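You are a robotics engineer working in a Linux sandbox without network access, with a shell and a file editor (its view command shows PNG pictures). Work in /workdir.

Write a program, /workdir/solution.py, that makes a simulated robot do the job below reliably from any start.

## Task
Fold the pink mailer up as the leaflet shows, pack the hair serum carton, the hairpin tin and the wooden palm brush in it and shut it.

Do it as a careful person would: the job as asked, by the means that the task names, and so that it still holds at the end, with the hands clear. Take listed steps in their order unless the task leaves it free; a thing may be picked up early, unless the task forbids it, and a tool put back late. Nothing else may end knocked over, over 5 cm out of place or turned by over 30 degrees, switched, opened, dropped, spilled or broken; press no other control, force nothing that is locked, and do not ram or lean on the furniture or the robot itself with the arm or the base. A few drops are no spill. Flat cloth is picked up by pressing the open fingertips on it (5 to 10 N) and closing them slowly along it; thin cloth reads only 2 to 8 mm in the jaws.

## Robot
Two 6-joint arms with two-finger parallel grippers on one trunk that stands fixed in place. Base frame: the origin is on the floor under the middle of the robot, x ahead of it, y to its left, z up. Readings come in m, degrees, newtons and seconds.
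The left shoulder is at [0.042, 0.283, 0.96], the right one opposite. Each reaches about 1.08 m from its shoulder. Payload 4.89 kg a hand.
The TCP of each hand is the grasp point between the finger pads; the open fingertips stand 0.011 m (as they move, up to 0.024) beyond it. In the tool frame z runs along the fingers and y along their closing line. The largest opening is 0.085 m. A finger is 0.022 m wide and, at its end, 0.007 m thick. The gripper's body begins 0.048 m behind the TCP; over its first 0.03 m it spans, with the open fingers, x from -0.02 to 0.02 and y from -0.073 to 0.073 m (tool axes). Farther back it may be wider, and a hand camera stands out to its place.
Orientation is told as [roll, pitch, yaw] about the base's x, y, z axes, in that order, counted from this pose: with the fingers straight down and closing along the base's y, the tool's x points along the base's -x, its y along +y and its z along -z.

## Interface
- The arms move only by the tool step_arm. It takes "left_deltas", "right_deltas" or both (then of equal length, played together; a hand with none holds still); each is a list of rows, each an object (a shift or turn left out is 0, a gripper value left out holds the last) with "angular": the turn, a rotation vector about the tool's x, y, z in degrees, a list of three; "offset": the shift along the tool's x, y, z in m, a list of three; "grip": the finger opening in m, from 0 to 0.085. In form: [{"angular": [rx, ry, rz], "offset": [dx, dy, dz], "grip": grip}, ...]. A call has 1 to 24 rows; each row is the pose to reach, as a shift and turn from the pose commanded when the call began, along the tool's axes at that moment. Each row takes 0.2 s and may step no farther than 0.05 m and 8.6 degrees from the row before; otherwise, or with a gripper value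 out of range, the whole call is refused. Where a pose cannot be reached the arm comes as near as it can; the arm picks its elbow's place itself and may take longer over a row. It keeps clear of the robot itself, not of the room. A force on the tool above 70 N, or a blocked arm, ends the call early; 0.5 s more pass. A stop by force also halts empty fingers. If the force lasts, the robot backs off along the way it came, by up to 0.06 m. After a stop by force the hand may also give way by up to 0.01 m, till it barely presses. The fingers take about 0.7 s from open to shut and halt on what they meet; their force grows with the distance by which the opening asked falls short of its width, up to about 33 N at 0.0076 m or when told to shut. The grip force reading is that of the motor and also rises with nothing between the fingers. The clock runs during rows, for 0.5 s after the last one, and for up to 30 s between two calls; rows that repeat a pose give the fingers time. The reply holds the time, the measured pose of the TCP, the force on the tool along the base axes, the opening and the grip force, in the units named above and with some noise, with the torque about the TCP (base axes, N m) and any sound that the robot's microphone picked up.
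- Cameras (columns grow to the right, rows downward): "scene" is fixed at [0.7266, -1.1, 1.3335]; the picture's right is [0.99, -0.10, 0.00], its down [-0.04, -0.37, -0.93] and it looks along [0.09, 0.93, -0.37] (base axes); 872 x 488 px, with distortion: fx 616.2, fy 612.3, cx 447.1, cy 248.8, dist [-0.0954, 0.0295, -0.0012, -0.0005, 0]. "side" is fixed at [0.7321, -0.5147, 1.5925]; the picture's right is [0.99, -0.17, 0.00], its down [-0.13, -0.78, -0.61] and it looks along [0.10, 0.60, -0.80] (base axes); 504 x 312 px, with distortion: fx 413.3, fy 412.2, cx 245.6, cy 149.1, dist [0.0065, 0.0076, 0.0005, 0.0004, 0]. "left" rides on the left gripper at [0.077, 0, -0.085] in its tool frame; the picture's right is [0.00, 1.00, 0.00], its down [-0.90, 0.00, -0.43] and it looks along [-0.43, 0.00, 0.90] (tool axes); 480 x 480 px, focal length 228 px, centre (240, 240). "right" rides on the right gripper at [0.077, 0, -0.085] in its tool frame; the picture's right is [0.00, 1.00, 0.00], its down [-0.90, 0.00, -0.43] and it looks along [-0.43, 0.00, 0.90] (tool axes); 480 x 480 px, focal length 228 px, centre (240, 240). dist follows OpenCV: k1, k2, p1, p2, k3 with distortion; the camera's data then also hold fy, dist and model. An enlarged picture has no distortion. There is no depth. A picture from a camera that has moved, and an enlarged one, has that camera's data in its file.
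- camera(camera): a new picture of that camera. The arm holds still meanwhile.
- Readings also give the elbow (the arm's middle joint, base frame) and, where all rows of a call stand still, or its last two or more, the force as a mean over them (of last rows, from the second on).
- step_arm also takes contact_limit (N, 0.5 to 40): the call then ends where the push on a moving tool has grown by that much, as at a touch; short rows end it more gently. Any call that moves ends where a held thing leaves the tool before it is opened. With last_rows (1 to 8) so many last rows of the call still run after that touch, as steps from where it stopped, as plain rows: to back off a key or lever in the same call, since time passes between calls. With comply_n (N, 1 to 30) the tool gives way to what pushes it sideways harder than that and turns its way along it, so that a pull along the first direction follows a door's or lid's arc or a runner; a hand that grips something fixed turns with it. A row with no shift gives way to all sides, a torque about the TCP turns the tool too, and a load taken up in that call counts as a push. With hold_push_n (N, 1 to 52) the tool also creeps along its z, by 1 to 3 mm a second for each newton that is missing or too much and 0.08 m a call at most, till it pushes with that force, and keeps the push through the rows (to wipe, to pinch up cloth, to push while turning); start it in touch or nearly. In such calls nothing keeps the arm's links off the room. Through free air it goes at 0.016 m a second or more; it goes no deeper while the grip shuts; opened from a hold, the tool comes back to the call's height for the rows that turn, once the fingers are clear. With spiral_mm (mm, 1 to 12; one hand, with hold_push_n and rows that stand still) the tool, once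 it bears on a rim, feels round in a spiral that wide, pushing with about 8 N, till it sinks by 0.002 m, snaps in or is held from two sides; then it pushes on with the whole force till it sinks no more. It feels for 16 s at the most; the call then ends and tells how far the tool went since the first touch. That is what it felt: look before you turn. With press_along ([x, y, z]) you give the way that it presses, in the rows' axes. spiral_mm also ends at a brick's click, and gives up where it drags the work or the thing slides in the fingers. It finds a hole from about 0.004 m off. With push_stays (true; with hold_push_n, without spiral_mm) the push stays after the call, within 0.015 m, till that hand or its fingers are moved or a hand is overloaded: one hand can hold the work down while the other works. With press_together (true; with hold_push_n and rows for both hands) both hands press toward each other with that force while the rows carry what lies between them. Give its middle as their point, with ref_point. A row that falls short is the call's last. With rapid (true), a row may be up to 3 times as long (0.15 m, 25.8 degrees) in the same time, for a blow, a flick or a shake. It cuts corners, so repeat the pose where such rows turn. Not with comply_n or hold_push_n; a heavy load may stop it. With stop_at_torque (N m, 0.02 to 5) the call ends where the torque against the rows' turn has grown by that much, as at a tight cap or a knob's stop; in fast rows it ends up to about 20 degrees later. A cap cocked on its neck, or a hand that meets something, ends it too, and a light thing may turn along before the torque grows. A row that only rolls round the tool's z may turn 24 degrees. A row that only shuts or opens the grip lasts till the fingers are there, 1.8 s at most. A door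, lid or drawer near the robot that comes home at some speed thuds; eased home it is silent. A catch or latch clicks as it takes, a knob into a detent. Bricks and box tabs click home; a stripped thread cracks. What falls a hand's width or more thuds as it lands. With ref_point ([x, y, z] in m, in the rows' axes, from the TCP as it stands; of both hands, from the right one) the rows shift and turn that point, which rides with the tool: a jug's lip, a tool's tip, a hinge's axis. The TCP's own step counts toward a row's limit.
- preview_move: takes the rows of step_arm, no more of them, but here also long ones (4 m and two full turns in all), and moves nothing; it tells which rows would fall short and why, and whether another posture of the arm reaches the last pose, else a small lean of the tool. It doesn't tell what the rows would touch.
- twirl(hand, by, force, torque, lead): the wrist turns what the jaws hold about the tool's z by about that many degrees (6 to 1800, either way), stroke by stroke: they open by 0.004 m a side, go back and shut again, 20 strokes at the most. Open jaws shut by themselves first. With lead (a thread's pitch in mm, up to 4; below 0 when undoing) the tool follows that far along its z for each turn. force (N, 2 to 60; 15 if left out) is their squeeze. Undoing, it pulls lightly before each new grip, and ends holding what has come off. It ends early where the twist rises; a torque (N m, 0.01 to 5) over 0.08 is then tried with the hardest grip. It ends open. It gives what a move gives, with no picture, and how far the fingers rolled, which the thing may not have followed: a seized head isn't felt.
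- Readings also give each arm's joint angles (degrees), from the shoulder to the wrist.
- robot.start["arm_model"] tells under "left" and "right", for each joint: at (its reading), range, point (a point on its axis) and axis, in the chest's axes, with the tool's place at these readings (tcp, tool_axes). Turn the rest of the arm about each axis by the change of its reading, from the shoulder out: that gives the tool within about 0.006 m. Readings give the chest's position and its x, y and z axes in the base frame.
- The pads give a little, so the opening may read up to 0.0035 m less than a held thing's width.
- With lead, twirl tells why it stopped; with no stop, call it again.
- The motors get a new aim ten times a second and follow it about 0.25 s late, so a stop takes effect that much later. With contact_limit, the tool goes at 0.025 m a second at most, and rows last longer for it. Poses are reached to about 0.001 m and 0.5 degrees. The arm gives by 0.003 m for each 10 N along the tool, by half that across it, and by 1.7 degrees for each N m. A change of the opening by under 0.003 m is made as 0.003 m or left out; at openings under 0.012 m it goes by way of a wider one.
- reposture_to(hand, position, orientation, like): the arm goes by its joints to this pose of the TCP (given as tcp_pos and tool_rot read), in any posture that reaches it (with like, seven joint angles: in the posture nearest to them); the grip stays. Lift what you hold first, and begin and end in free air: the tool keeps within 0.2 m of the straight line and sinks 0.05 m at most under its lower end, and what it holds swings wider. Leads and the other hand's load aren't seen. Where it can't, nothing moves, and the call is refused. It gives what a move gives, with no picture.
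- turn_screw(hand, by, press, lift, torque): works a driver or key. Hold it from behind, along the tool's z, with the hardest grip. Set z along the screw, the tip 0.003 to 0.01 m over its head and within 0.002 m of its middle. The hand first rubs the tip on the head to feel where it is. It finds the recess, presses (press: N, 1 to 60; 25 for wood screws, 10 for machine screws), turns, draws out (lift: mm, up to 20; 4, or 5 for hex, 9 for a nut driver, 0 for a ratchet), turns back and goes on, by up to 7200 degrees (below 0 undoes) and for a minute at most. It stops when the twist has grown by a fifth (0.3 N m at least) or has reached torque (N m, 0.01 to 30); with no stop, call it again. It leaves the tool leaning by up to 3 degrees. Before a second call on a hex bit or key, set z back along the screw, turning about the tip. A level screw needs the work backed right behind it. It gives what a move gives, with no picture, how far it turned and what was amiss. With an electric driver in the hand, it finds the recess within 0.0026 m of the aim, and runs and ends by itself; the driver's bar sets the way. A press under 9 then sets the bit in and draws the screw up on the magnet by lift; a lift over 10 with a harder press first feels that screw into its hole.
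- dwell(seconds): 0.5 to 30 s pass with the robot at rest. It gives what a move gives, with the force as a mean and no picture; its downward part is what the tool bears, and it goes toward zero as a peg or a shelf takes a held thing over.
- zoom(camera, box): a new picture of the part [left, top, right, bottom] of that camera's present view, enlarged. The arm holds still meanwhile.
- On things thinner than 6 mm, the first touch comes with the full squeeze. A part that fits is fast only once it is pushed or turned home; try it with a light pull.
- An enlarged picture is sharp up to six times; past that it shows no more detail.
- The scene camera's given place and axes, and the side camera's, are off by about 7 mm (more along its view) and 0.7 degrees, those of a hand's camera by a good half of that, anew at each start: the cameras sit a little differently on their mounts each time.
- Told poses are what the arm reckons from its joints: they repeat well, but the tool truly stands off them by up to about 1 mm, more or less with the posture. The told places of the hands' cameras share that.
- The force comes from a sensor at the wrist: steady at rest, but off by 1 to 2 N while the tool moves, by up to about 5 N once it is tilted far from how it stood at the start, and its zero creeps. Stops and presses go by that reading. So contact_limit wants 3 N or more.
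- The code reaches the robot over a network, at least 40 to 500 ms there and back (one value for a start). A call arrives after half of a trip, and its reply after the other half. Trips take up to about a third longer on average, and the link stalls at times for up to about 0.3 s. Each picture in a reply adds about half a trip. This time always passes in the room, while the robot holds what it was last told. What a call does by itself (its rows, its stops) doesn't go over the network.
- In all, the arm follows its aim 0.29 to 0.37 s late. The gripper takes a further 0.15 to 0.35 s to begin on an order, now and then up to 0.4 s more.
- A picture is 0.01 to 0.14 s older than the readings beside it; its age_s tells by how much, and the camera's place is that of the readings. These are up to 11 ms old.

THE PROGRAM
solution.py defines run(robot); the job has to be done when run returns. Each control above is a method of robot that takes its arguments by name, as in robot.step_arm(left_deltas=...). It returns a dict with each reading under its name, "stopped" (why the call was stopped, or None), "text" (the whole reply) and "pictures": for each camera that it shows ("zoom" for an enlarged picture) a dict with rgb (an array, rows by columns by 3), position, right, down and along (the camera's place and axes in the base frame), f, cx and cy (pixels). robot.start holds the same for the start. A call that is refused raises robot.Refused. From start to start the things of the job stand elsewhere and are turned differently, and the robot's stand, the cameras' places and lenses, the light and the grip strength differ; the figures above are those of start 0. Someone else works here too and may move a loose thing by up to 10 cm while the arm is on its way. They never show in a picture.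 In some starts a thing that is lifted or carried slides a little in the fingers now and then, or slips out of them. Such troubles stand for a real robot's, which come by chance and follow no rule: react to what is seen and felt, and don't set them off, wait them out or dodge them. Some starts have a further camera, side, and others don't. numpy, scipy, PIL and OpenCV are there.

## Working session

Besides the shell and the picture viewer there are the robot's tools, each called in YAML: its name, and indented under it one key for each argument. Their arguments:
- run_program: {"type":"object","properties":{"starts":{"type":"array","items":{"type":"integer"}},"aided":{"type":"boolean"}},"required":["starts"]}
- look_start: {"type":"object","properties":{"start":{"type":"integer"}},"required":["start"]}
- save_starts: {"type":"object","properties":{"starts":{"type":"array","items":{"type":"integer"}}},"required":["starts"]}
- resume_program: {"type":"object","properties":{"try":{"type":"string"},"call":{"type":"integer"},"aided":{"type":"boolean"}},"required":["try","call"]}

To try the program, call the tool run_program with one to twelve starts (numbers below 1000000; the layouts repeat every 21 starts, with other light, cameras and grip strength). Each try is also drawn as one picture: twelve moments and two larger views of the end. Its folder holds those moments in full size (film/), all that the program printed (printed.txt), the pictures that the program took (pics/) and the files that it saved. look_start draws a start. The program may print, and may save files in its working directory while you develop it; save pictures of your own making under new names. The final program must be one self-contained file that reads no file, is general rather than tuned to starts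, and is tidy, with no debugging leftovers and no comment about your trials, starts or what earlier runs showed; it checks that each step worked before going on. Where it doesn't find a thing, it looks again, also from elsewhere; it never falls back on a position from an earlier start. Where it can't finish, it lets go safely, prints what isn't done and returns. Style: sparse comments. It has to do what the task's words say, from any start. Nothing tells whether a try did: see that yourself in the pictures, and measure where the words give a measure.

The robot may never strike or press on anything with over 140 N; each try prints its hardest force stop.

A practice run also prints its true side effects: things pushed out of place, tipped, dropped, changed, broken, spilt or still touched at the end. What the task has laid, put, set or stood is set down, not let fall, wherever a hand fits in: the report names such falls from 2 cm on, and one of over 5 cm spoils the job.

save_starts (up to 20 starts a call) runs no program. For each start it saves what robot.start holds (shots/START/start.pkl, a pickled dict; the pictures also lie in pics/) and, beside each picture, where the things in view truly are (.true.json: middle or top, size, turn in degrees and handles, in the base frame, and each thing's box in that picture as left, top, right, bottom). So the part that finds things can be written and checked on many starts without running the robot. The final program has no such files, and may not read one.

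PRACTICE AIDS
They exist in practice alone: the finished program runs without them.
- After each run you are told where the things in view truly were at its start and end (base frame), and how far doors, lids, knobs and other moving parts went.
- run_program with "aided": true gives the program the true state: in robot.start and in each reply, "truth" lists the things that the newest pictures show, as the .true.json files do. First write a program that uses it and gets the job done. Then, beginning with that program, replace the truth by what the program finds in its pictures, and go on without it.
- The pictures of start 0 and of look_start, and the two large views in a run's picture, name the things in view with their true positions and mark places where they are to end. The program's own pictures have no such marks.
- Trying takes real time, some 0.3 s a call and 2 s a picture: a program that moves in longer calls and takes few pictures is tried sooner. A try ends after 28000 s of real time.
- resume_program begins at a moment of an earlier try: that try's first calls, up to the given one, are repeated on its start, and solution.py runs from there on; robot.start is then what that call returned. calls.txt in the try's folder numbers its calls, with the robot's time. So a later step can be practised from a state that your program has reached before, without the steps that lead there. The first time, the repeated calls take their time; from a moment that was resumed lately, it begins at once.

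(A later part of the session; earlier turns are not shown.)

run_program:
  starts: [221,222,223,224,225,226,227,228,229,230,234]

```text
start 221: the program ran to its end; ended at 874 s after 393 calls; force stops 0; side effects: none; picture: runs/075_start221/film.png
truly, at the start (base frame, m): pink mailer middle [0.779, 0.147, 0.741], turned -58.0 degrees; hair serum carton middle [0.809, -0.179, 0.757], turned -88.0 degrees; pink mailer inside top [0.782, 0.149, 0.743], turned -58.0 degrees; hairpin tin middle [0.724, -0.188, 0.756], turned -81.0 degrees; wooden palm brush middle [0.893, -0.169, 0.757], turned -78.0 degrees; pink mailer left inner wall middle [0.668, 0.323, 0.741], turned to -0.0 degrees (shut 90.0, open 0.0); pink mailer left wall top middle [0.687, 0.291, 0.741], turned to -0.0 degrees (shut 90.0, open 0.0); pink mailer left front ear middle [0.644, 0.201, 0.741], turned to -0.0 degrees (shut 90.0, open 0.0); pink mailer left outer wall middle [0.708, 0.259, 0.741], turned to -0.0 degrees (shut 90.0, open 0.0); pink mailer left back ear middle [0.787, 0.291, 0.741], turned to 0.0 degrees (shut 90.0, open 0.0); pink mailer front wall middle [0.706, 0.101, 0.741], turned to 0.0 degrees (shut 90.0, open 0.0); pink mailer left lid wing middle [0.862, 0.332, 0.741], turned to 0.0 degrees (shut 90.0, open 0.0); pink mailer back wall middle [0.851, 0.193, 0.741], turned to -0.0 degrees (shut 90.0, open 0.0); pink mailer lid middle [0.923, 0.237, 0.741], turned to -0.0 degrees (shut 90.0, open 0.0); pink mailer right front ear middle [0.77, 0.002, 0.741], turned to -0.0 degrees (shut 90.0, open 0.0); goods board middle [0.809, -0.179, 0.744], turned -84.0 degrees
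truly, at the end (base frame, m): pink mailer middle [0.731, 0.099, 0.741], turned -90.0 degrees; hair serum carton middle [0.733, 0.098, 0.752], turned -90.0 degrees; pink mailer inside top [0.735, 0.099, 0.743], turned -90.0 degrees; hairpin tin middle [0.731, 0.099, 0.769], turned -90.0 degrees; wooden palm brush middle [0.728, 0.099, 0.786], turned -91.0 degrees; pink mailer left wall top middle [0.731, 0.194, 0.81], turned to 90.9 degrees (shut 90.0, open 0.0); pink mailer left front ear middle [0.702, 0.194, 0.775], turned to 89.4 degrees (shut 90.0, open 0.0); pink mailer left outer wall middle [0.731, 0.198, 0.776], turned to 89.6 degrees (shut 90.0, open 0.0); pink mailer left inner wall middle [0.731, 0.19, 0.777], turned to 88.5 degrees (shut 90.0, open 0.0); pink mailer left lid wing middle [0.733, 0.184, 0.784], turned to 94.1 degrees (shut 90.0, open 0.0); pink mailer left back ear middle [0.759, 0.194, 0.774], turned to 89.5 degrees (shut 90.0, open 0.0); goods board middle [0.809, -0.179, 0.744], turned -84.0 degrees; pink mailer right wall top middle [0.731, 0.004, 0.811], turned to 89.9 degrees (shut 90.0, open 0.0); pink mailer right front ear middle [0.702, 0.004, 0.775], turned to 89.4 degrees (shut 90.0, open 0.0); pink mailer front wall middle [0.679, 0.099, 0.776], turned to 89.3 degrees (shut 90.0, open 0.0); pink mailer tuck flap middle [0.682, 0.099, 0.776], turned to 88.8 degrees (shut 90.0, open 0.0)
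truly, parts that move: pink mailer left inner wall turns from 90 (shut) to 0 (open) degrees: -0 at the start, -0 to 134.2 on the way, 88.5 at the end; pink mailer left wall top turns from 90 (shut) to 0 (open) degrees: -0 at the start, -0 to 94.9 on the way, 90.9 at the end; pink mailer left front ear turns from 90 (shut) to 0 (open) degrees: -0 at the start, -51.8 to 161.6 on the way, 89.4 at the end; pink mailer left outer wall turns from 90 (shut) to 0 (open) degrees: -0 at the start, -0.1 to 90.4 on the way, 89.6 at the end; pink mailer left back ear turns from 90 (shut) to 0 (open) degrees: 0 at the start, -50.5 to 148.7 on the way, 89.5 at the end; pink mailer front wall turns from 90 (shut) to 0 (open) degrees: 0 at the start, 0 to 153.1 on the way, 89.3 at the end; pink mailer left lid wing turns from 90 (shut) to 0 (open) degrees: 0 at the start, 0 to 158.6 on the way, 94.1 at the end; pink mailer back wall turns from 90 (shut) to 0 (open) degrees: -0 at the start, -0 to 152.8 on the way, 91 at the end
The mailer is folded, packed and shut.

start 222: the program ran to its end; ended at 830 s after 390 calls; force stops 0; side effects: none; picture: runs/075_start222/film.png
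truly, at the start (base frame, m): pink mailer middle [0.768, 0.215, 0.741], turned -103.0 degrees; hair serum carton middle [0.837, -0.184, 0.757], turned -91.0 degrees; pink mailer inside top [0.772, 0.214, 0.743], turned -103.0 degrees; hairpin tin middle [0.752, -0.188, 0.756], turned -84.0 degrees; wooden palm brush middle [0.922, -0.18, 0.757], turned -81.0 degrees; pink mailer right front ear middle [0.659, 0.118, 0.741], turned to -0.0 degrees (shut 90.0, open 0.0); pink mailer front wall middle [0.684, 0.233, 0.741], turned to 0.0 degrees (shut 90.0, open 0.0); pink mailer left front ear middle [0.711, 0.348, 0.741], turned to -0.0 degrees (shut 90.0, open 0.0); pink mailer right outer wall middle [0.739, 0.085, 0.741], turned to -0.0 degrees (shut 90.0, open 0.0); pink mailer right wall top middle [0.73, 0.048, 0.741], turned to -0.0 degrees (shut 90.0, open 0.0); pink mailer right inner wall middle [0.722, 0.012, 0.741], turned to -0.0 degrees (shut 90.0, open 0.0)
truly, at the end (base frame, m): pink mailer middle [0.729, 0.097, 0.741], turned -90.0 degrees; hair serum carton middle [0.73, 0.096, 0.752], turned -89.0 degrees; pink mailer inside top [0.733, 0.097, 0.743], turned -90.0 degrees; hairpin tin middle [0.729, 0.098, 0.769], turned -90.0 degrees; wooden palm brush middle [0.727, 0.1, 0.786], turned -92.0 degrees; pink mailer left wall top middle [0.729, 0.192, 0.811], turned to 90.4 degrees (shut 90.0, open 0.0); pink mailer left front ear middle [0.7, 0.192, 0.775], turned to 89.4 degrees (shut 90.0, open 0.0); pink mailer left outer wall middle [0.729, 0.195, 0.776], turned to 89.6 degrees (shut 90.0, open 0.0); pink mailer left inner wall middle [0.729, 0.188, 0.777], turned to 89.0 degrees (shut 90.0, open 0.0); pink mailer left lid wing middle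 [0.731, 0.182, 0.784], turned to 94.7 degrees (shut 90.0, open 0.0); pink mailer left back ear middle [0.757, 0.192, 0.774], turned to 89.5 degrees (shut 90.0, open 0.0); pink mailer right wall top middle [0.729, 0.002, 0.81], turned to 90.5 degrees (shut 90.0, open 0.0); pink mailer right front ear middle [0.7, 0.002, 0.775], turned to 89.4 degrees (shut 90.0, open 0.0); pink mailer front wall middle [0.677, 0.097, 0.776], turned to 89.3 degrees (shut 90.0, open 0.0); pink mailer tuck flap middle [0.68, 0.097, 0.777], turned to 89.1 degrees (shut 90.0, open 0.0); pink mailer right outer wall middle [0.729, -0.002, 0.776], turned to 89.6 degrees (shut 90.0, open 0.0)
truly, parts that move: pink mailer right front ear turns from 90 (shut) to 0 (open) degrees: -0 at the start, -48.4 to 156.3 on the way, 89.4 at the end; pink mailer front wall turns from 90 (shut) to 0 (open) degrees: 0 at the start, 0 to 152.2 on the way, 89.3 at the end; pink mailer left front ear turns from 90 (shut) to 0 (open) degrees: -0 at the start, -48.4 to 160.4 on the way, 89.4 at the end; pink mailer right outer wall turns from 90 (shut) to 0 (open) degrees: -0 at the start, -0.6 to 90.5 on the way, 89.6 at the end; pink mailer right wall top turns from 90 (shut) to 0 (open) degrees: -0 at the start, -0 to 94.8 on the way, 90.5 at the end; pink mailer right inner wall turns from 90 (shut) to 0 (open) degrees: -0 at the start, -0 to 130.4 on the way, 88.9 at the end; pink mailer left outer wall turns from 90 (shut) to 0 (open) degrees: -0 at the start, -0.2 to 90.4 on the way, 89.6 at the end; pink mailer left wall top turns from 90 (shut) to 0 (open) degrees: -0 at the start, -0 to 94.8 on the way, 90.4 at the end
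The mailer is folded, packed and shut.

start 223: the program ran to its end; ended at 849 s after 388 calls; force stops 0; side effects: none; picture: runs/075_start223/film.png
truly, at the start (base frame, m): pink mailer middle [0.741, 0.171, 0.741], turned -98.0 degrees; hair serum carton middle [0.817, -0.178, 0.757], turned -101.0 degrees; pink mailer inside top [0.745, 0.17, 0.743], turned -98.0 degrees; hairpin tin middle [0.732, -0.167, 0.756], turned -94.0 degrees; wooden palm brush middle [0.901, -0.189, 0.757], turned -91.0 degrees; pink mailer left front ear middle [0.673, 0.299, 0.741], turned to -0.0 degrees (shut 90.0, open 0.0); pink mailer front wall middle [0.656, 0.182, 0.741], turned to 0.0 degrees (shut 90.0, open 0.0); pink mailer left outer wall middle [0.759, 0.303, 0.741], turned to -0.0 degrees (shut 90.0, open 0.0); pink mailer left wall top middle [0.764, 0.34, 0.741], turned to -0.0 degrees (shut 90.0, open 0.0); pink mailer left inner wall middle [0.769, 0.377, 0.741], turned to -0.0 degrees (shut 90.0, open 0.0); pink mailer left back ear middle [0.841, 0.276, 0.741], turned to 0.0 degrees (shut 90.0, open 0.0); pink mailer back wall middle [0.827, 0.159, 0.741], turned to -0.0 degrees (shut 90.0, open 0.0); pink mailer right front ear middle [0.642, 0.066, 0.741], turned to -0.0 degrees (shut 90.0, open 0.0); pink mailer right outer wall middle [0.723, 0.039, 0.741], turned to -0.0 degrees (shut 90.0, open 0.0); pink mailer right back ear middle [0.809, 0.043, 0.741], turned to 0.0 degrees (shut 90.0, open 0.0); pink mailer left lid wing middle [0.925, 0.259, 0.741], turned to 0.0 degrees (shut 90.0, open 0.0)
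truly, at the end (base frame, m): pink mailer middle [0.731, 0.1, 0.741], turned -90.0 degrees; hair serum carton middle [0.733, 0.098, 0.752], turned -90.0 degrees; pink mailer inside top [0.735, 0.1, 0.743], turned -90.0 degrees; hairpin tin middle [0.731, 0.1, 0.769], turned -90.0 degrees; wooden palm brush middle [0.729, 0.099, 0.786], turned -91.0 degrees; pink mailer left wall top middle [0.731, 0.196, 0.81], turned to 93.5 degrees (shut 90.0, open 0.0); pink mailer left front ear middle [0.702, 0.196, 0.775], turned to 89.4 degrees (shut 90.0, open 0.0); pink mailer left outer wall middle [0.731, 0.199, 0.776], turned to 89.6 degrees (shut 90.0, open 0.0); pink mailer left inner wall middle [0.731, 0.192, 0.776], turned to 85.9 degrees (shut 90.0, open 0.0); pink mailer left lid wing middle [0.733, 0.185, 0.784], turned to 96.5 degrees (shut 90.0, open 0.0); pink mailer left back ear middle [0.76, 0.195, 0.774], turned to 89.5 degrees (shut 90.0, open 0.0); pink mailer right wall top middle [0.73, 0.005, 0.811], turned to 89.6 degrees (shut 90.0, open 0.0); goods board middle [0.817, -0.178, 0.744], turned -97.0 degrees; pink mailer front wall middle [0.679, 0.101, 0.776], turned to 89.3 degrees (shut 90.0, open 0.0); pink mailer tuck flap middle [0.682, 0.101, 0.777], turned to 89.2 degrees (shut 90.0, open 0.0); pink mailer right front ear middle [0.701, 0.005, 0.775], turned to 89.4 degrees (shut 90.0, open 0.0)
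truly, parts that move: pink mailer left front ear turns from 90 (shut) to 0 (open) degrees: -0 at the start, -47.3 to 160.2 on the way, 89.4 at the end; pink mailer front wall turns from 90 (shut) to 0 (open) degrees: 0 at the start, 0 to 151.9 on the way, 89.3 at the end; pink mailer left outer wall turns from 90 (shut) to 0 (open) degrees: -0 at the start, -0.1 to 90.4 on the way, 89.6 at the end; pink mailer left wall top turns from 90 (shut) to 0 (open) degrees: -0 at the start, -0.1 to 94.9 on the way, 93.5 at the end; pink mailer left inner wall turns from 90 (shut) to 0 (open) degrees: -0 at the start, -0.1 to 133 on the way, 85.9 at the end; pink mailer left back ear turns from 90 (shut) to 0 (open) degrees: 0 at the start, -55.1 to 151.5 on the way, 89.5 at the end; pink mailer back wall turns from 90 (shut) to 0 (open) degrees: -0 at the start, -0 to 154.2 on the way, 91 at the end; pink mailer right front ear turns from 90 (shut) to 0 (open) degrees: -0 at the start, -47.3 to 155.3 on the way, 89.4 at the end
The mailer is folded, packed and shut.

start 224: the program ran to its end; ended at 953 s after 403 calls; force stops 0; side effects: none; picture: runs/075_start224/film.png
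truly, at the start (base frame, m): pink mailer middle [0.735, 0.202, 0.741], turned -98.0 degrees; hair serum carton middle [0.8, -0.171, 0.757], turned -99.0 degrees; pink mailer inside top [0.739, 0.201, 0.743], turned -98.0 degrees; hairpin tin middle [0.715, -0.164, 0.756], turned -92.0 degrees; wooden palm brush middle [0.885, -0.178, 0.757], turned -89.0 degrees; pink mailer front wall middle [0.65, 0.213, 0.741], turned to -0.0 degrees (shut 90.0, open 0.0); pink mailer left front ear middle [0.666, 0.33, 0.741], turned to -0.0 degrees (shut 90.0, open 0.0); goods board middle [0.8, -0.171, 0.744], turned -95.0 degrees; pink mailer left outer wall middle [0.752, 0.334, 0.741], turned to -0.0 degrees (shut 90.0, open 0.0); pink mailer right front ear middle [0.635, 0.096, 0.741], turned to -0.0 degrees (shut 90.0, open 0.0); pink mailer back wall middle [0.82, 0.19, 0.741], turned to -0.0 degrees (shut 90.0, open 0.0); pink mailer right outer wall middle [0.717, 0.07, 0.741], turned to -0.0 degrees (shut 90.0, open 0.0); pink mailer left wall top middle [0.757, 0.371, 0.741], turned to -0.0 degrees (shut 90.0, open 0.0); pink mailer left back ear middle [0.834, 0.307, 0.741], turned to 0.0 degrees (shut 90.0, open 0.0); pink mailer right inner wall middle [0.707, -0.004, 0.741], turned to -0.0 degrees (shut 90.0, open 0.0); pink mailer left inner wall middle [0.762, 0.408, 0.741], turned to -0.0 degrees (shut 90.0, open 0.0)
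truly, at the end (base frame, m): pink mailer middle [0.731, 0.1, 0.741], turned -91.0 degrees; hair serum carton middle [0.732, 0.099, 0.752], turned -91.0 degrees; pink mailer inside top [0.735, 0.1, 0.743], turned -91.0 degrees; hairpin tin middle [0.73, 0.101, 0.769], turned -91.0 degrees; wooden palm brush middle [0.729, 0.101, 0.786], turned -91.0 degrees; pink mailer left wall top middle [0.732, 0.196, 0.81], turned to 92.1 degrees (shut 90.0, open 0.0); pink mailer left front ear middle [0.703, 0.196, 0.775], turned to 89.4 degrees (shut 90.0, open 0.0); pink mailer left outer wall middle [0.732, 0.199, 0.776], turned to 89.6 degrees (shut 90.0, open 0.0); pink mailer left lid wing middle [0.733, 0.186, 0.784], turned to 94.2 degrees (shut 90.0, open 0.0); pink mailer left inner wall middle [0.732, 0.192, 0.777], turned to 87.3 degrees (shut 90.0, open 0.0); pink mailer left back ear middle [0.76, 0.195, 0.774], turned to 89.5 degrees (shut 90.0, open 0.0); goods board middle [0.8, -0.171, 0.744], turned -95.0 degrees; pink mailer right wall top middle [0.73, 0.005, 0.811], turned to 90.0 degrees (shut 90.0, open 0.0); pink mailer right front ear middle [0.7, 0.006, 0.775], turned to 89.4 degrees (shut 90.0, open 0.0); pink mailer tuck flap middle [0.682, 0.101, 0.778], turned to 89.8 degrees (shut 90.0, open 0.0); pink mailer front wall middle [0.679, 0.101, 0.776], turned to 89.3 degrees (shut 90.0, open 0.0)
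truly, parts that move: pink mailer front wall turns from 90 (shut) to 0 (open) degrees: -0 at the start, -0 to 153.1 on the way, 89.3 at the end; pink mailer left front ear turns from 90 (shut) to 0 (open) degrees: -0 at the start, -51.7 to 161 on the way, 89.4 at the end; pink mailer left outer wall turns from 90 (shut) to 0 (open) degrees: -0 at the start, -0.2 to 90.5 on the way, 89.6 at the end; pink mailer right front ear turns from 90 (shut) to 0 (open) degrees: -0 at the start, -51.7 to 158.4 on the way, 89.4 at the end; pink mailer back wall turns from 90 (shut) to 0 (open) degrees: -0 at the start, -0 to 152.9 on the way, 91 at the end; pink mailer right outer wall turns from 90 (shut) to 0 (open) degrees: -0 at the start, -0.6 to 90.5 on the way, 89.6 at the end; pink mailer left wall top turns from 90 (shut) to 0 (open) degrees: -0 at the start, -0 to 94.8 on the way, 92.1 at the end; pink mailer left back ear turns from 90 (shut) to 0 (open) degrees: 0 at the start, -50.9 to 150.3 on the way, 89.5 at the end
Setback: the tin has been moved
The mailer is folded, packed and shut.

start 225: the program ran to its end; ended at 1014 s after 423 calls; force stops 0; side effects: none; picture: runs/075_start225/film.png
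truly, at the start (base frame, m): pink mailer middle [0.793, 0.183, 0.741], turned -72.0 degrees; hair serum carton middle [0.801, -0.173, 0.757], turned -108.0 degrees; pink mailer inside top [0.797, 0.184, 0.743], turned -72.0 degrees; hairpin tin middle [0.718, -0.153, 0.756], turned -101.0 degrees; wooden palm brush middle [0.883, -0.193, 0.757], turned -98.0 degrees; pink mailer left front ear middle [0.677, 0.269, 0.741], turned to -0.0 degrees (shut 90.0, open 0.0); pink mailer left wall top middle [0.741, 0.346, 0.741], turned to -0.0 degrees (shut 90.0, open 0.0); pink mailer left outer wall middle [0.752, 0.31, 0.741], turned to -0.0 degrees (shut 90.0, open 0.0); pink mailer left inner wall middle [0.73, 0.381, 0.741], turned to -0.0 degrees (shut 90.0, open 0.0); pink mailer front wall middle [0.711, 0.157, 0.741], turned to 0.0 degrees (shut 90.0, open 0.0); goods board middle [0.801, -0.173, 0.744], turned -104.0 degrees; pink mailer left back ear middle [0.838, 0.321, 0.741], turned to 0.0 degrees (shut 90.0, open 0.0); pink mailer back wall middle [0.875, 0.209, 0.741], turned to -0.0 degrees (shut 90.0, open 0.0); pink mailer right front ear middle [0.748, 0.045, 0.741], turned to -0.0 degrees (shut 90.0, open 0.0); pink mailer left lid wing middle [0.921, 0.342, 0.741], turned to 0.0 degrees (shut 90.0, open 0.0); pink mailer right outer wall middle [0.833, 0.056, 0.741], turned to -0.0 degrees (shut 90.0, open 0.0)
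truly, at the end (base frame, m): pink mailer middle [0.73, 0.1, 0.741], turned -91.0 degrees; hair serum carton middle [0.731, 0.1, 0.752], turned -91.0 degrees; pink mailer inside top [0.734, 0.1, 0.743], turned -91.0 degrees; hairpin tin middle [0.729, 0.101, 0.769], turned -91.0 degrees; wooden palm brush middle [0.732, 0.102, 0.786], turned -88.0 degrees; pink mailer left wall top middle [0.732, 0.196, 0.81], turned to 91.1 degrees (shut 90.0, open 0.0); pink mailer left front ear middle [0.703, 0.196, 0.775], turned to 89.5 degrees (shut 90.0, open 0.0); pink mailer left outer wall middle [0.732, 0.199, 0.776], turned to 89.6 degrees (shut 90.0, open 0.0); pink mailer left inner wall middle [0.732, 0.192, 0.777], turned to 88.3 degrees (shut 90.0, open 0.0); pink mailer left lid wing middle [0.734, 0.186, 0.784], turned to 94.0 degrees (shut 90.0, open 0.0); pink mailer left back ear middle [0.76, 0.195, 0.774], turned to 89.5 degrees (shut 90.0, open 0.0); goods board middle [0.801, -0.173, 0.744], turned -104.0 degrees; pink mailer right wall top middle [0.729, 0.005, 0.811], turned to 90.2 degrees (shut 90.0, open 0.0); pink mailer front wall middle [0.678, 0.101, 0.776], turned to 89.4 degrees (shut 90.0, open 0.0); pink mailer right front ear middle [0.699, 0.006, 0.775], turned to 89.5 degrees (shut 90.0, open 0.0); pink mailer tuck flap middle [0.681, 0.101, 0.777], turned to 89.2 degrees (shut 90.0, open 0.0)
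truly, parts that move: pink mailer left front ear turns from 90 (shut) to 0 (open) degrees: -0 at the start, -43.6 to 162.4 on the way, 89.5 at the end; pink mailer left wall top turns from 90 (shut) to 0 (open) degrees: -0 at the start, -0 to 94.5 on the way, 91.1 at the end; pink mailer left outer wall turns from 90 (shut) to 0 (open) degrees: -0 at the start, -0.1 to 90.4 on the way, 89.6 at the end; pink mailer left inner wall turns from 90 (shut) to 0 (open) degrees: -0 at the start, -0.1 to 133.7 on the way, 88.3 at the end; pink mailer front wall turns from 90 (shut) to 0 (open) degrees: 0 at the start, 0 to 150.9 on the way, 89.4 at the end; pink mailer left back ear turns from 90 (shut) to 0 (open) degrees: 0 at the start, -54.6 to 148.7 on the way, 89.5 at the end; pink mailer back wall turns from 90 (shut) to 0 (open) degrees: -0 at the start, -0 to 154 on the way, 90.9 at the end; pink mailer right front ear turns from 90 (shut) to 0 (open) degrees: -0 at the start, -43.6 to 161.3 on the way, 89.5 at the end
Setback: the right arm stopped: stopped in row 15 (right hand): the held thing left the tool; the commanded pose is now the measured one
The mailer is folded, packed and shut.

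start 226: the program ran to its end; ended at 920 s after 400 calls; force stops 0; side effects: none; picture: runs/075_start226/film.png
truly, at the start (base frame, m): pink mailer middle [0.759, 0.21, 0.741], turned -126.0 degrees; hair serum carton middle [0.819, -0.153, 0.757], turned -75.0 degrees; pink mailer inside top [0.763, 0.208, 0.743], turned -126.0 degrees; hairpin tin middle [0.739, -0.181, 0.756], turned -68.0 degrees; wooden palm brush middle [0.899, -0.125, 0.757], turned -65.0 degrees; pink mailer left front ear middle [0.76, 0.355, 0.741], turned to -0.0 degrees (shut 90.0, open 0.0); pink mailer front wall middle [0.69, 0.261, 0.741], turned to 0.0 degrees (shut 90.0, open 0.0); pink mailer left outer wall middle [0.837, 0.318, 0.741], turned to -0.0 degrees (shut 90.0, open 0.0); pink mailer left wall top middle [0.859, 0.349, 0.741], turned to -0.0 degrees (shut 90.0, open 0.0); pink mailer left inner wall middle [0.881, 0.379, 0.741], turned to -0.0 degrees (shut 90.0, open 0.0); pink mailer right front ear middle [0.622, 0.165, 0.741], turned to -0.0 degrees (shut 90.0, open 0.0); pink mailer left back ear middle [0.897, 0.256, 0.741], turned to 0.0 degrees (shut 90.0, open 0.0); pink mailer back wall middle [0.829, 0.16, 0.741], turned to -0.0 degrees (shut 90.0, open 0.0); pink mailer right outer wall middle [0.681, 0.103, 0.741], turned to -0.0 degrees (shut 90.0, open 0.0); goods board middle [0.819, -0.153, 0.744], turned -71.0 degrees; pink mailer right wall top middle [0.659, 0.072, 0.741], turned to -0.0 degrees (shut 90.0, open 0.0)
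truly, at the end (base frame, m): pink mailer middle [0.729, 0.099, 0.741], turned -91.0 degrees; hair serum carton middle [0.73, 0.097, 0.752], turned -91.0 degrees; pink mailer inside top [0.733, 0.099, 0.743], turned -91.0 degrees; hairpin tin middle [0.729, 0.099, 0.769], turned -90.0 degrees; wooden palm brush middle [0.728, 0.099, 0.786], turned -91.0 degrees; pink mailer left wall top middle [0.73, 0.194, 0.81], turned to 91.0 degrees (shut 90.0, open 0.0); pink mailer left front ear middle [0.701, 0.195, 0.775], turned to 89.4 degrees (shut 90.0, open 0.0); pink mailer left outer wall middle [0.73, 0.198, 0.776], turned to 89.6 degrees (shut 90.0, open 0.0); pink mailer left inner wall middle [0.73, 0.191, 0.777], turned to 88.4 degrees (shut 90.0, open 0.0); pink mailer left lid wing middle [0.731, 0.183, 0.785], turned to 97.0 degrees (shut 90.0, open 0.0); pink mailer left back ear middle [0.758, 0.194, 0.774], turned to 89.5 degrees (shut 90.0, open 0.0); pink mailer right wall top middle [0.728, 0.004, 0.811], turned to 89.7 degrees (shut 90.0, open 0.0); pink mailer right front ear middle [0.699, 0.004, 0.775], turned to 89.4 degrees (shut 90.0, open 0.0); pink mailer tuck flap middle [0.68, 0.1, 0.778], turned to 90.0 degrees (shut 90.0, open 0.0); pink mailer front wall middle [0.677, 0.1, 0.776], turned to 89.3 degrees (shut 90.0, open 0.0); goods board middle [0.819, -0.153, 0.744], turned -71.0 degrees
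truly, parts that move: pink mailer left front ear turns from 90 (shut) to 0 (open) degrees: -0 at the start, -55.2 to 155.6 on the way, 89.4 at the end; pink mailer front wall turns from 90 (shut) to 0 (open) degrees: 0 at the start, 0 to 154.1 on the way, 89.3 at the end; pink mailer left outer wall turns from 90 (shut) to 0 (open) degrees: -0 at the start, -0.1 to 90.4 on the way, 89.6 at the end; pink mailer left wall top turns from 90 (shut) to 0 (open) degrees: -0 at the start, -0 to 94.8 on the way, 91 at the end; pink mailer left inner wall turns from 90 (shut) to 0 (open) degrees: -0 at the start, -0 to 132.4 on the way, 88.4 at the end; pink mailer right front ear turns from 90 (shut) to 0 (open) degrees: -0 at the start, -55.2 to 161.1 on the way, 89.4 at the end; pink mailer left back ear turns from 90 (shut) to 0 (open) degrees: 0 at the start, -50 to 151.6 on the way, 89.5 at the end; pink mailer back wall turns from 90 (shut) to 0 (open) degrees: -0 at the start, -0 to 152.7 on the way, 91 at the end
The mailer is folded, packed and shut.

start 227: the program ran to its end; ended at 854 s after 402 calls; force stops 0; side effects: none; picture: runs/075_start227/film.png
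truly, at the start (base frame, m): pink mailer middle [0.739, 0.134, 0.741], turned -67.0 degrees; hair serum carton middle [0.781, -0.174, 0.757], turned -86.0 degrees; pink mailer inside top [0.743, 0.136, 0.743], turned -67.0 degrees; hairpin tin middle [0.697, -0.186, 0.756], turned -79.0 degrees; wooden palm brush middle [0.865, -0.162, 0.757], turned -76.0 degrees; pink mailer left front ear middle [0.616, 0.21, 0.741], turned to -0.0 degrees (shut 90.0, open 0.0); pink mailer front wall middle [0.66, 0.101, 0.741], turned to -0.0 degrees (shut 90.0, open 0.0); pink mailer left outer wall middle [0.688, 0.257, 0.741], turned to -0.0 degrees (shut 90.0, open 0.0); pink mailer left wall top middle [0.673, 0.291, 0.741], turned to -0.0 degrees (shut 90.0, open 0.0); goods board middle [0.781, -0.174, 0.744], turned -82.0 degrees; pink mailer left inner wall middle [0.659, 0.325, 0.741], turned to -0.0 degrees (shut 90.0, open 0.0); pink mailer right front ear middle [0.707, -0.007, 0.741], turned to -0.0 degrees (shut 90.0, open 0.0); pink mailer left back ear middle [0.772, 0.275, 0.741], turned to 0.0 degrees (shut 90.0, open 0.0); pink mailer back wall middle [0.819, 0.167, 0.741], turned to -0.0 degrees (shut 90.0, open 0.0); pink mailer right inner wall middle [0.82, -0.058, 0.741], turned to -0.0 degrees (shut 90.0, open 0.0); pink mailer right outer wall middle [0.791, 0.011, 0.741], turned to -0.0 degrees (shut 90.0, open 0.0)
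truly, at the end (base frame, m): pink mailer middle [0.728, 0.099, 0.741], turned -91.0 degrees; hair serum carton middle [0.73, 0.098, 0.752], turned -90.0 degrees; pink mailer inside top [0.732, 0.099, 0.743], turned -91.0 degrees; hairpin tin middle [0.728, 0.101, 0.769], turned -91.0 degrees; wooden palm brush middle [0.724, 0.099, 0.786], turned -89.0 degrees; pink mailer left wall top middle [0.73, 0.194, 0.81], turned to 91.2 degrees (shut 90.0, open 0.0); pink mailer left front ear middle [0.701, 0.194, 0.775], turned to 89.4 degrees (shut 90.0, open 0.0); pink mailer left outer wall middle [0.73, 0.197, 0.776], turned to 89.6 degrees (shut 90.0, open 0.0); pink mailer left inner wall middle [0.73, 0.19, 0.777], turned to 88.2 degrees (shut 90.0, open 0.0); pink mailer left lid wing middle [0.731, 0.183, 0.784], turned to 94.8 degrees (shut 90.0, open 0.0); goods board middle [0.781, -0.174, 0.744], turned -82.0 degrees; pink mailer left back ear middle [0.758, 0.193, 0.774], turned to 89.5 degrees (shut 90.0, open 0.0); pink mailer right wall top middle [0.727, 0.003, 0.811], turned to 90.0 degrees (shut 90.0, open 0.0); pink mailer right front ear middle [0.698, 0.004, 0.775], turned to 89.4 degrees (shut 90.0, open 0.0); pink mailer front wall middle [0.677, 0.099, 0.776], turned to 89.3 degrees (shut 90.0, open 0.0); pink mailer tuck flap middle [0.68, 0.099, 0.776], turned to 88.8 degrees (shut 90.0, open 0.0)
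truly, parts that move: pink mailer left front ear turns from 90 (shut) to 0 (open) degrees: -0 at the start, -55.7 to 160.5 on the way, 89.4 at the end; pink mailer front wall turns from 90 (shut) to 0 (open) degrees: -0 at the start, -0 to 154.3 on the way, 89.3 at the end; pink mailer left outer wall turns from 90 (shut) to 0 (open) degrees: -0 at the start, -0.1 to 90.4 on the way, 89.6 at the end; pink mailer left wall top turns from 90 (shut) to 0 (open) degrees: -0 at the start, -0 to 94.7 on the way, 91.2 at the end; pink mailer left inner wall turns from 90 (shut) to 0 (open) degrees: -0 at the start, -0 to 133.6 on the way, 88.2 at the end; pink mailer right front ear turns from 90 (shut) to 0 (open) degrees: -0 at the start, -55.7 to 160.7 on the way, 89.4 at the end; pink mailer left back ear turns from 90 (shut) to 0 (open) degrees: 0 at the start, -48.8 to 149.6 on the way, 89.5 at the end; pink mailer back wall turns from 90 (shut) to 0 (open) degrees: -0 at the start, -0 to 152.4 on the way, 91 at the end
The mailer is folded, packed and shut.

start 228: the program ran to its end; ended at 866 s after 390 calls; force stops 0; side effects: none; picture: runs/075_start228/film.png
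truly, at the start (base frame, m): pink mailer middle [0.739, 0.191, 0.741], turned -100.0 degrees; hair serum carton middle [0.812, -0.169, 0.757], turned -94.0 degrees; pink mailer inside top [0.743, 0.19, 0.743], turned -100.0 degrees; hairpin tin middle [0.727, -0.169, 0.756], turned -87.0 degrees; wooden palm brush middle [0.897, -0.168, 0.757], turned -84.0 degrees; goods board middle [0.812, -0.169, 0.744], turned -90.0 degrees; pink mailer front wall middle [0.654, 0.205, 0.741], turned to -0.0 degrees (shut 90.0, open 0.0); pink mailer right front ear middle [0.635, 0.089, 0.741], turned to -0.0 degrees (shut 90.0, open 0.0); pink mailer right inner wall middle [0.703, -0.014, 0.741], turned to -0.0 degrees (shut 90.0, open 0.0); pink mailer left front ear middle [0.676, 0.321, 0.741], turned to -0.0 degrees (shut 90.0, open 0.0); pink mailer right wall top middle [0.71, 0.022, 0.741], turned to -0.0 degrees (shut 90.0, open 0.0); pink mailer right outer wall middle [0.716, 0.06, 0.741], turned to -0.0 degrees (shut 90.0, open 0.0); pink mailer left outer wall middle [0.761, 0.322, 0.741], turned to -0.0 degrees (shut 90.0, open 0.0); hair towel middle [0.989, -0.393, 0.758], its own corners [[0.944, -0.27, 0.744], [1.063, -0.308, 0.743], [1.13, -0.418, 0.743], [0.932, -0.479, 0.743]], 34% lying open; pink mailer right back ear middle [0.802, 0.06, 0.741], turned to 0.0 degrees (shut 90.0, open 0.0); pink mailer left wall top middle [0.768, 0.359, 0.741], turned to -0.0 degrees (shut 90.0, open 0.0)
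truly, at the end (base frame, m): pink mailer middle [0.729, 0.1, 0.741], turned -91.0 degrees; hair serum carton middle [0.729, 0.099, 0.752], turned -90.0 degrees; pink mailer inside top [0.733, 0.1, 0.743], turned -91.0 degrees; hairpin tin middle [0.728, 0.101, 0.769], turned -92.0 degrees; wooden palm brush middle [0.725, 0.102, 0.786], turned -90.0 degrees; pink mailer left wall top middle [0.73, 0.195, 0.811], turned to 90.2 degrees (shut 90.0, open 0.0); pink mailer left front ear middle [0.701, 0.195, 0.775], turned to 89.4 degrees (shut 90.0, open 0.0); pink mailer left outer wall middle [0.73, 0.198, 0.776], turned to 89.6 degrees (shut 90.0, open 0.0); pink mailer left inner wall middle [0.73, 0.191, 0.777], turned to 89.2 degrees (shut 90.0, open 0.0); pink mailer left lid wing middle [0.732, 0.185, 0.784], turned to 93.9 degrees (shut 90.0, open 0.0); pink mailer left back ear middle [0.758, 0.194, 0.774], turned to 89.5 degrees (shut 90.0, open 0.0); pink mailer right wall top middle [0.727, 0.004, 0.81], turned to 90.8 degrees (shut 90.0, open 0.0); goods board middle [0.812, -0.169, 0.744], turned -90.0 degrees; pink mailer right front ear middle [0.698, 0.005, 0.775], turned to 89.4 degrees (shut 90.0, open 0.0); pink mailer front wall middle [0.677, 0.1, 0.776], turned to 89.3 degrees (shut 90.0, open 0.0); pink mailer tuck flap middle [0.68, 0.1, 0.777], turned to 89.1 degrees (shut 90.0, open 0.0)
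truly, parts that move: pink mailer front wall turns from 90 (shut) to 0 (open) degrees: -0 at the start, -0 to 151.9 on the way, 89.3 at the end; pink mailer right front ear turns from 90 (shut) to 0 (open) degrees: -0 at the start, -47.3 to 157.8 on the way, 89.4 at the end; pink mailer right inner wall turns from 90 (shut) to 0 (open) degrees: -0 at the start, -0 to 133.4 on the way, 88.6 at the end; pink mailer left front ear turns from 90 (shut) to 0 (open) degrees: -0 at the start, -47.3 to 158.3 on the way, 89.4 at the end; pink mailer right wall top turns from 90 (shut) to 0 (open) degrees: -0 at the start, -0 to 94.8 on the way, 90.8 at the end; pink mailer right outer wall turns from 90 (shut) to 0 (open) degrees: -0 at the start, -0.6 to 90.4 on the way, 89.6 at the end; pink mailer left outer wall turns from 90 (shut) to 0 (open) degrees: -0 at the start, -0.1 to 90.4 on the way, 89.6 at the end; pink mailer right back ear turns from 90 (shut) to 0 (open) degrees: 0 at the start, -53.3 to 152.5 on the way, 89.5 at the end
The mailer is folded, packed and shut.

start 229: the program ran to its end; ended at 905 s after 420 calls; force stops 0; side effects: none; picture: runs/075_start229/film.png
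truly, at the start (base frame, m): pink mailer middle [0.757, 0.189, 0.741], turned -93.0 degrees; hair serum carton middle [0.81, -0.157, 0.757], turned -100.0 degrees; pink mailer inside top [0.761, 0.189, 0.743], turned -93.0 degrees; hairpin tin middle [0.726, -0.148, 0.756], turned -93.0 degrees; wooden palm brush middle [0.895, -0.165, 0.757], turned -90.0 degrees; pink mailer left front ear middle [0.678, 0.311, 0.741], turned to -0.0 degrees (shut 90.0, open 0.0); pink mailer front wall middle [0.671, 0.193, 0.741], turned to 0.0 degrees (shut 90.0, open 0.0); pink mailer left outer wall middle [0.764, 0.322, 0.741], turned to -0.0 degrees (shut 90.0, open 0.0); pink mailer left wall top middle [0.766, 0.359, 0.741], turned to -0.0 degrees (shut 90.0, open 0.0); pink mailer right front ear middle [0.666, 0.076, 0.741], turned to -0.0 degrees (shut 90.0, open 0.0); pink mailer left inner wall middle [0.768, 0.396, 0.741], turned to -0.0 degrees (shut 90.0, open 0.0); pink mailer left back ear middle [0.847, 0.302, 0.741], turned to 0.0 degrees (shut 90.0, open 0.0); pink mailer back wall middle [0.843, 0.184, 0.741], turned to -0.0 degrees (shut 90.0, open 0.0); pink mailer right outer wall middle [0.75, 0.056, 0.741], turned to -0.0 degrees (shut 90.0, open 0.0); goods board middle [0.81, -0.157, 0.744], turned -96.0 degrees; pink mailer right inner wall middle [0.746, -0.019, 0.741], turned to -0.0 degrees (shut 90.0, open 0.0)
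truly, at the end (base frame, m): pink mailer middle [0.729, 0.1, 0.741], turned -90.0 degrees; hair serum carton middle [0.731, 0.098, 0.752], turned -90.0 degrees; pink mailer inside top [0.733, 0.1, 0.743], turned -90.0 degrees; hairpin tin middle [0.729, 0.101, 0.769], turned -90.0 degrees; wooden palm brush middle [0.728, 0.1, 0.786], turned -90.0 degrees; pink mailer left wall top middle [0.728, 0.195, 0.81], turned to 91.4 degrees (shut 90.0, open 0.0); pink mailer left front ear middle [0.699, 0.195, 0.775], turned to 89.4 degrees (shut 90.0, open 0.0); pink mailer left outer wall middle [0.728, 0.198, 0.776], turned to 89.6 degrees (shut 90.0, open 0.0); pink mailer left inner wall middle [0.728, 0.191, 0.777], turned to 88.0 degrees (shut 90.0, open 0.0); pink mailer left lid wing middle [0.73, 0.184, 0.783], turned to 96.1 degrees (shut 90.0, open 0.0); pink mailer left back ear middle [0.756, 0.195, 0.774], turned to 89.5 degrees (shut 90.0, open 0.0); pink mailer right wall top middle [0.73, 0.005, 0.811], turned to 90.0 degrees (shut 90.0, open 0.0); goods board middle [0.81, -0.157, 0.744], turned -96.0 degrees; pink mailer right front ear middle [0.701, 0.004, 0.775], turned to 89.4 degrees (shut 90.0, open 0.0); pink mailer front wall middle [0.677, 0.099, 0.776], turned to 89.3 degrees (shut 90.0, open 0.0); pink mailer tuck flap middle [0.68, 0.099, 0.776], turned to 88.6 degrees (shut 90.0, open 0.0)
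truly, parts that move: pink mailer left front ear turns from 90 (shut) to 0 (open) degrees: -0 at the start, -49.6 to 159.8 on the way, 89.4 at the end; pink mailer front wall turns from 90 (shut) to 0 (open) degrees: 0 at the start, 0 to 152.5 on the way, 89.3 at the end; pink mailer left outer wall turns from 90 (shut) to 0 (open) degrees: -0 at the start, -0.1 to 90.5 on the way, 89.6 at the end; pink mailer left wall top turns from 90 (shut) to 0 (open) degrees: -0 at the start, -0 to 94.8 on the way, 91.4 at the end; pink mailer right front ear turns from 90 (shut) to 0 (open) degrees: -0 at the start, -49.6 to 155.3 on the way, 89.4 at the end; pink mailer left inner wall turns from 90 (shut) to 0 (open) degrees: -0 at the start, -0 to 132.7 on the way, 88 at the end; pink mailer left back ear turns from 90 (shut) to 0 (open) degrees: 0 at the start, -51.8 to 151.1 on the way, 89.5 at the end; pink mailer back wall turns from 90 (shut) to 0 (open) degrees: -0 at the start, -0 to 153.2 on the way, 91.1 at the end
The mailer is folded, packed and shut.

start 230: the program ran to its end; ended at 960 s after 409 calls; force stops 0; side effects: none; picture: runs/075_start230/film.png
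truly, at the start (base frame, m): pink mailer middle [0.759, 0.14, 0.741], turned -98.0 degrees; hair serum carton middle [0.827, -0.168, 0.757], turned -80.0 degrees; pink mailer inside top [0.763, 0.14, 0.743], turned -98.0 degrees; hairpin tin middle [0.744, -0.188, 0.756], turned -73.0 degrees; wooden palm brush middle [0.91, -0.148, 0.757], turned -70.0 degrees; pink mailer left front ear middle [0.691, 0.269, 0.741], turned to -0.0 degrees (shut 90.0, open 0.0); pink mailer front wall middle [0.674, 0.152, 0.741], turned to 0.0 degrees (shut 90.0, open 0.0); pink mailer left outer wall middle [0.777, 0.272, 0.741], turned to -0.0 degrees (shut 90.0, open 0.0); pink mailer left wall top middle [0.782, 0.31, 0.741], turned to -0.0 degrees (shut 90.0, open 0.0); pink mailer left inner wall middle [0.787, 0.346, 0.741], turned to -0.0 degrees (shut 90.0, open 0.0); pink mailer right front ear middle [0.659, 0.036, 0.741], turned to -0.0 degrees (shut 90.0, open 0.0); pink mailer left back ear middle [0.859, 0.245, 0.741], turned to 0.0 degrees (shut 90.0, open 0.0); pink mailer back wall middle [0.844, 0.129, 0.741], turned to -0.0 degrees (shut 90.0, open 0.0); pink mailer right outer wall middle [0.741, 0.009, 0.741], turned to -0.0 degrees (shut 90.0, open 0.0); pink mailer right wall top middle [0.735, -0.029, 0.741], turned to -0.0 degrees (shut 90.0, open 0.0); pink mailer right back ear middle [0.826, 0.012, 0.741], turned to 0.0 degrees (shut 90.0, open 0.0)
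truly, at the end (base frame, m): pink mailer middle [0.73, 0.098, 0.741], turned -91.0 degrees; hair serum carton middle [0.731, 0.096, 0.752], turned -91.0 degrees; pink mailer inside top [0.734, 0.098, 0.743], turned -91.0 degrees; hairpin tin middle [0.73, 0.098, 0.769], turned -90.0 degrees; wooden palm brush middle [0.727, 0.099, 0.786], turned -90.0 degrees; pink mailer left wall top middle [0.731, 0.193, 0.81], turned to 91.5 degrees (shut 90.0, open 0.0); pink mailer left front ear middle [0.702, 0.194, 0.775], turned to 89.4 degrees (shut 90.0, open 0.0); pink mailer left outer wall middle [0.731, 0.197, 0.776], turned to 89.6 degrees (shut 90.0, open 0.0); pink mailer left inner wall middle [0.731, 0.19, 0.777], turned to 87.9 degrees (shut 90.0, open 0.0); pink mailer left lid wing middle [0.732, 0.183, 0.784], turned to 94.4 degrees (shut 90.0, open 0.0); pink mailer left back ear middle [0.759, 0.193, 0.774], turned to 89.5 degrees (shut 90.0, open 0.0); pink mailer right wall top middle [0.729, 0.003, 0.81], turned to 90.5 degrees (shut 90.0, open 0.0); pink mailer right front ear middle [0.7, 0.003, 0.775], turned to 89.4 degrees (shut 90.0, open 0.0); pink mailer front wall middle [0.678, 0.099, 0.776], turned to 89.4 degrees (shut 90.0, open 0.0); pink mailer tuck flap middle [0.681, 0.099, 0.777], turned to 89.4 degrees (shut 90.0, open 0.0); goods board middle [0.827, -0.168, 0.744], turned -76.0 degrees
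truly, parts that move: pink mailer left front ear turns from 90 (shut) to 0 (open) degrees: -0 at the start, -54.4 to 158.8 on the way, 89.4 at the end; pink mailer front wall turns from 90 (shut) to 0 (open) degrees: 0 at the start, 0 to 153.9 on the way, 89.4 at the end; pink mailer left outer wall turns from 90 (shut) to 0 (open) degrees: -0 at the start, -0.1 to 90.4 on the way, 89.6 at the end; pink mailer left wall top turns from 90 (shut) to 0 (open) degrees: -0 at the start, -0 to 94.5 on the way, 91.5 at the end; pink mailer left inner wall turns from 90 (shut) to 0 (open) degrees: -0 at the start, -0 to 133.9 on the way, 87.9 at the end; pink mailer right front ear turns from 90 (shut) to 0 (open) degrees: -0 at the start, -54.4 to 158.4 on the way, 89.4 at the end; pink mailer left back ear turns from 90 (shut) to 0 (open) degrees: 0 at the start, -54.4 to 150.1 on the way, 89.5 at the end; pink mailer back wall turns from 90 (shut) to 0 (open) degrees: -0 at the start, -0.1 to 153.9 on the way, 91 at the end
Setback: the right arm stopped: stopped in row 6 (right hand): the held thing left the tool; the commanded pose is now the measured one
The mailer is folded, packed and shut.

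start 234: the program ran to its end; ended at 955 s after 427 calls; force stops 0; side effects: none; picture: runs/075_start234/film.png
truly, at the start (base frame, m): pink mailer middle [0.777, 0.216, 0.741], turned -96.0 degrees; hair serum carton middle [0.814, -0.171, 0.757], turned -100.0 degrees; pink mailer inside top [0.781, 0.216, 0.743], turned -96.0 degrees; hairpin tin middle [0.729, -0.163, 0.756], turned -93.0 degrees; wooden palm brush middle [0.899, -0.18, 0.757], turned -90.0 degrees; goods board middle [0.814, -0.171, 0.744], turned -96.0 degrees; pink mailer right inner wall middle [0.757, 0.01, 0.741], turned to -0.0 degrees (shut 90.0, open 0.0); pink mailer front wall middle [0.692, 0.225, 0.741], turned to 0.0 degrees (shut 90.0, open 0.0); pink mailer right wall top middle [0.76, 0.046, 0.741], turned to -0.0 degrees (shut 90.0, open 0.0); pink mailer left front ear middle [0.705, 0.342, 0.741], turned to -0.0 degrees (shut 90.0, open 0.0); pink mailer right front ear middle [0.681, 0.108, 0.741], turned to -0.0 degrees (shut 90.0, open 0.0); pink mailer right outer wall middle [0.764, 0.084, 0.741], turned to -0.0 degrees (shut 90.0, open 0.0); pink mailer left outer wall middle [0.79, 0.349, 0.741], turned to -0.0 degrees (shut 90.0, open 0.0); pink mailer right back ear middle [0.85, 0.091, 0.741], turned to 0.0 degrees (shut 90.0, open 0.0); pink mailer left wall top middle [0.794, 0.386, 0.741], turned to -0.0 degrees (shut 90.0, open 0.0); hair towel middle [0.989, -0.393, 0.758], its own corners [[0.944, -0.27, 0.744], [1.063, -0.308, 0.743], [1.13, -0.418, 0.743], [0.932, -0.479, 0.743]], 34% lying open
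truly, at the end (base frame, m): pink mailer middle [0.73, 0.101, 0.741], turned -90.0 degrees; hair serum carton middle [0.732, 0.1, 0.752], turned -90.0 degrees; pink mailer inside top [0.734, 0.101, 0.743], turned -90.0 degrees; hairpin tin middle [0.729, 0.101, 0.769], turned -90.0 degrees; wooden palm brush middle [0.726, 0.101, 0.786], turned -91.0 degrees; pink mailer left wall top middle [0.731, 0.196, 0.81], turned to 93.8 degrees (shut 90.0, open 0.0); pink mailer left front ear middle [0.702, 0.196, 0.775], turned to 89.4 degrees (shut 90.0, open 0.0); pink mailer left outer wall middle [0.731, 0.199, 0.776], turned to 89.6 degrees (shut 90.0, open 0.0); pink mailer left inner wall middle [0.731, 0.192, 0.776], turned to 85.6 degrees (shut 90.0, open 0.0); pink mailer left lid wing middle [0.732, 0.186, 0.784], turned to 94.2 degrees (shut 90.0, open 0.0); pink mailer left back ear middle [0.759, 0.196, 0.774], turned to 89.5 degrees (shut 90.0, open 0.0); pink mailer right wall top middle [0.729, 0.006, 0.811], turned to 88.6 degrees (shut 90.0, open 0.0); goods board middle [0.814, -0.171, 0.744], turned -96.0 degrees; pink mailer front wall middle [0.678, 0.101, 0.776], turned to 89.3 degrees (shut 90.0, open 0.0); pink mailer right front ear middle [0.7, 0.006, 0.775], turned to 89.4 degrees (shut 90.0, open 0.0); pink mailer tuck flap middle [0.681, 0.101, 0.777], turned to 89.2 degrees (shut 90.0, open 0.0)
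truly, parts that move: pink mailer right inner wall turns from 90 (shut) to 0 (open) degrees: -0 at the start, -0 to 132 on the way, 90.8 at the end; pink mailer front wall turns from 90 (shut) to 0 (open) degrees: 0 at the start, 0 to 151.9 on the way, 89.3 at the end; pink mailer right wall top turns from 90 (shut) to 0 (open) degrees: -0 at the start, -0.1 to 92.6 on the way, 88.6 at the end; pink mailer left front ear turns from 90 (shut) to 0 (open) degrees: -0 at the start, -47 to 158.8 on the way, 89.4 at the end; pink mailer right front ear turns from 90 (shut) to 0 (open) degrees: -0 at the start, -47 to 158.7 on the way, 89.4 at the end; pink mailer right outer wall turns from 90 (shut) to 0 (open) degrees: -0 at the start, -0.6 to 90.5 on the way, 89.6 at the end; pink mailer left outer wall turns from 90 (shut) to 0 (open) degrees: -0 at the start, -0.1 to 90.4 on the way, 89.6 at the end; pink mailer right back ear turns from 90 (shut) to 0 (open) degrees: 0 at the start, -54 to 151.6 on the way, 89.5 at the end
The mailer is folded, packed and shut.
```

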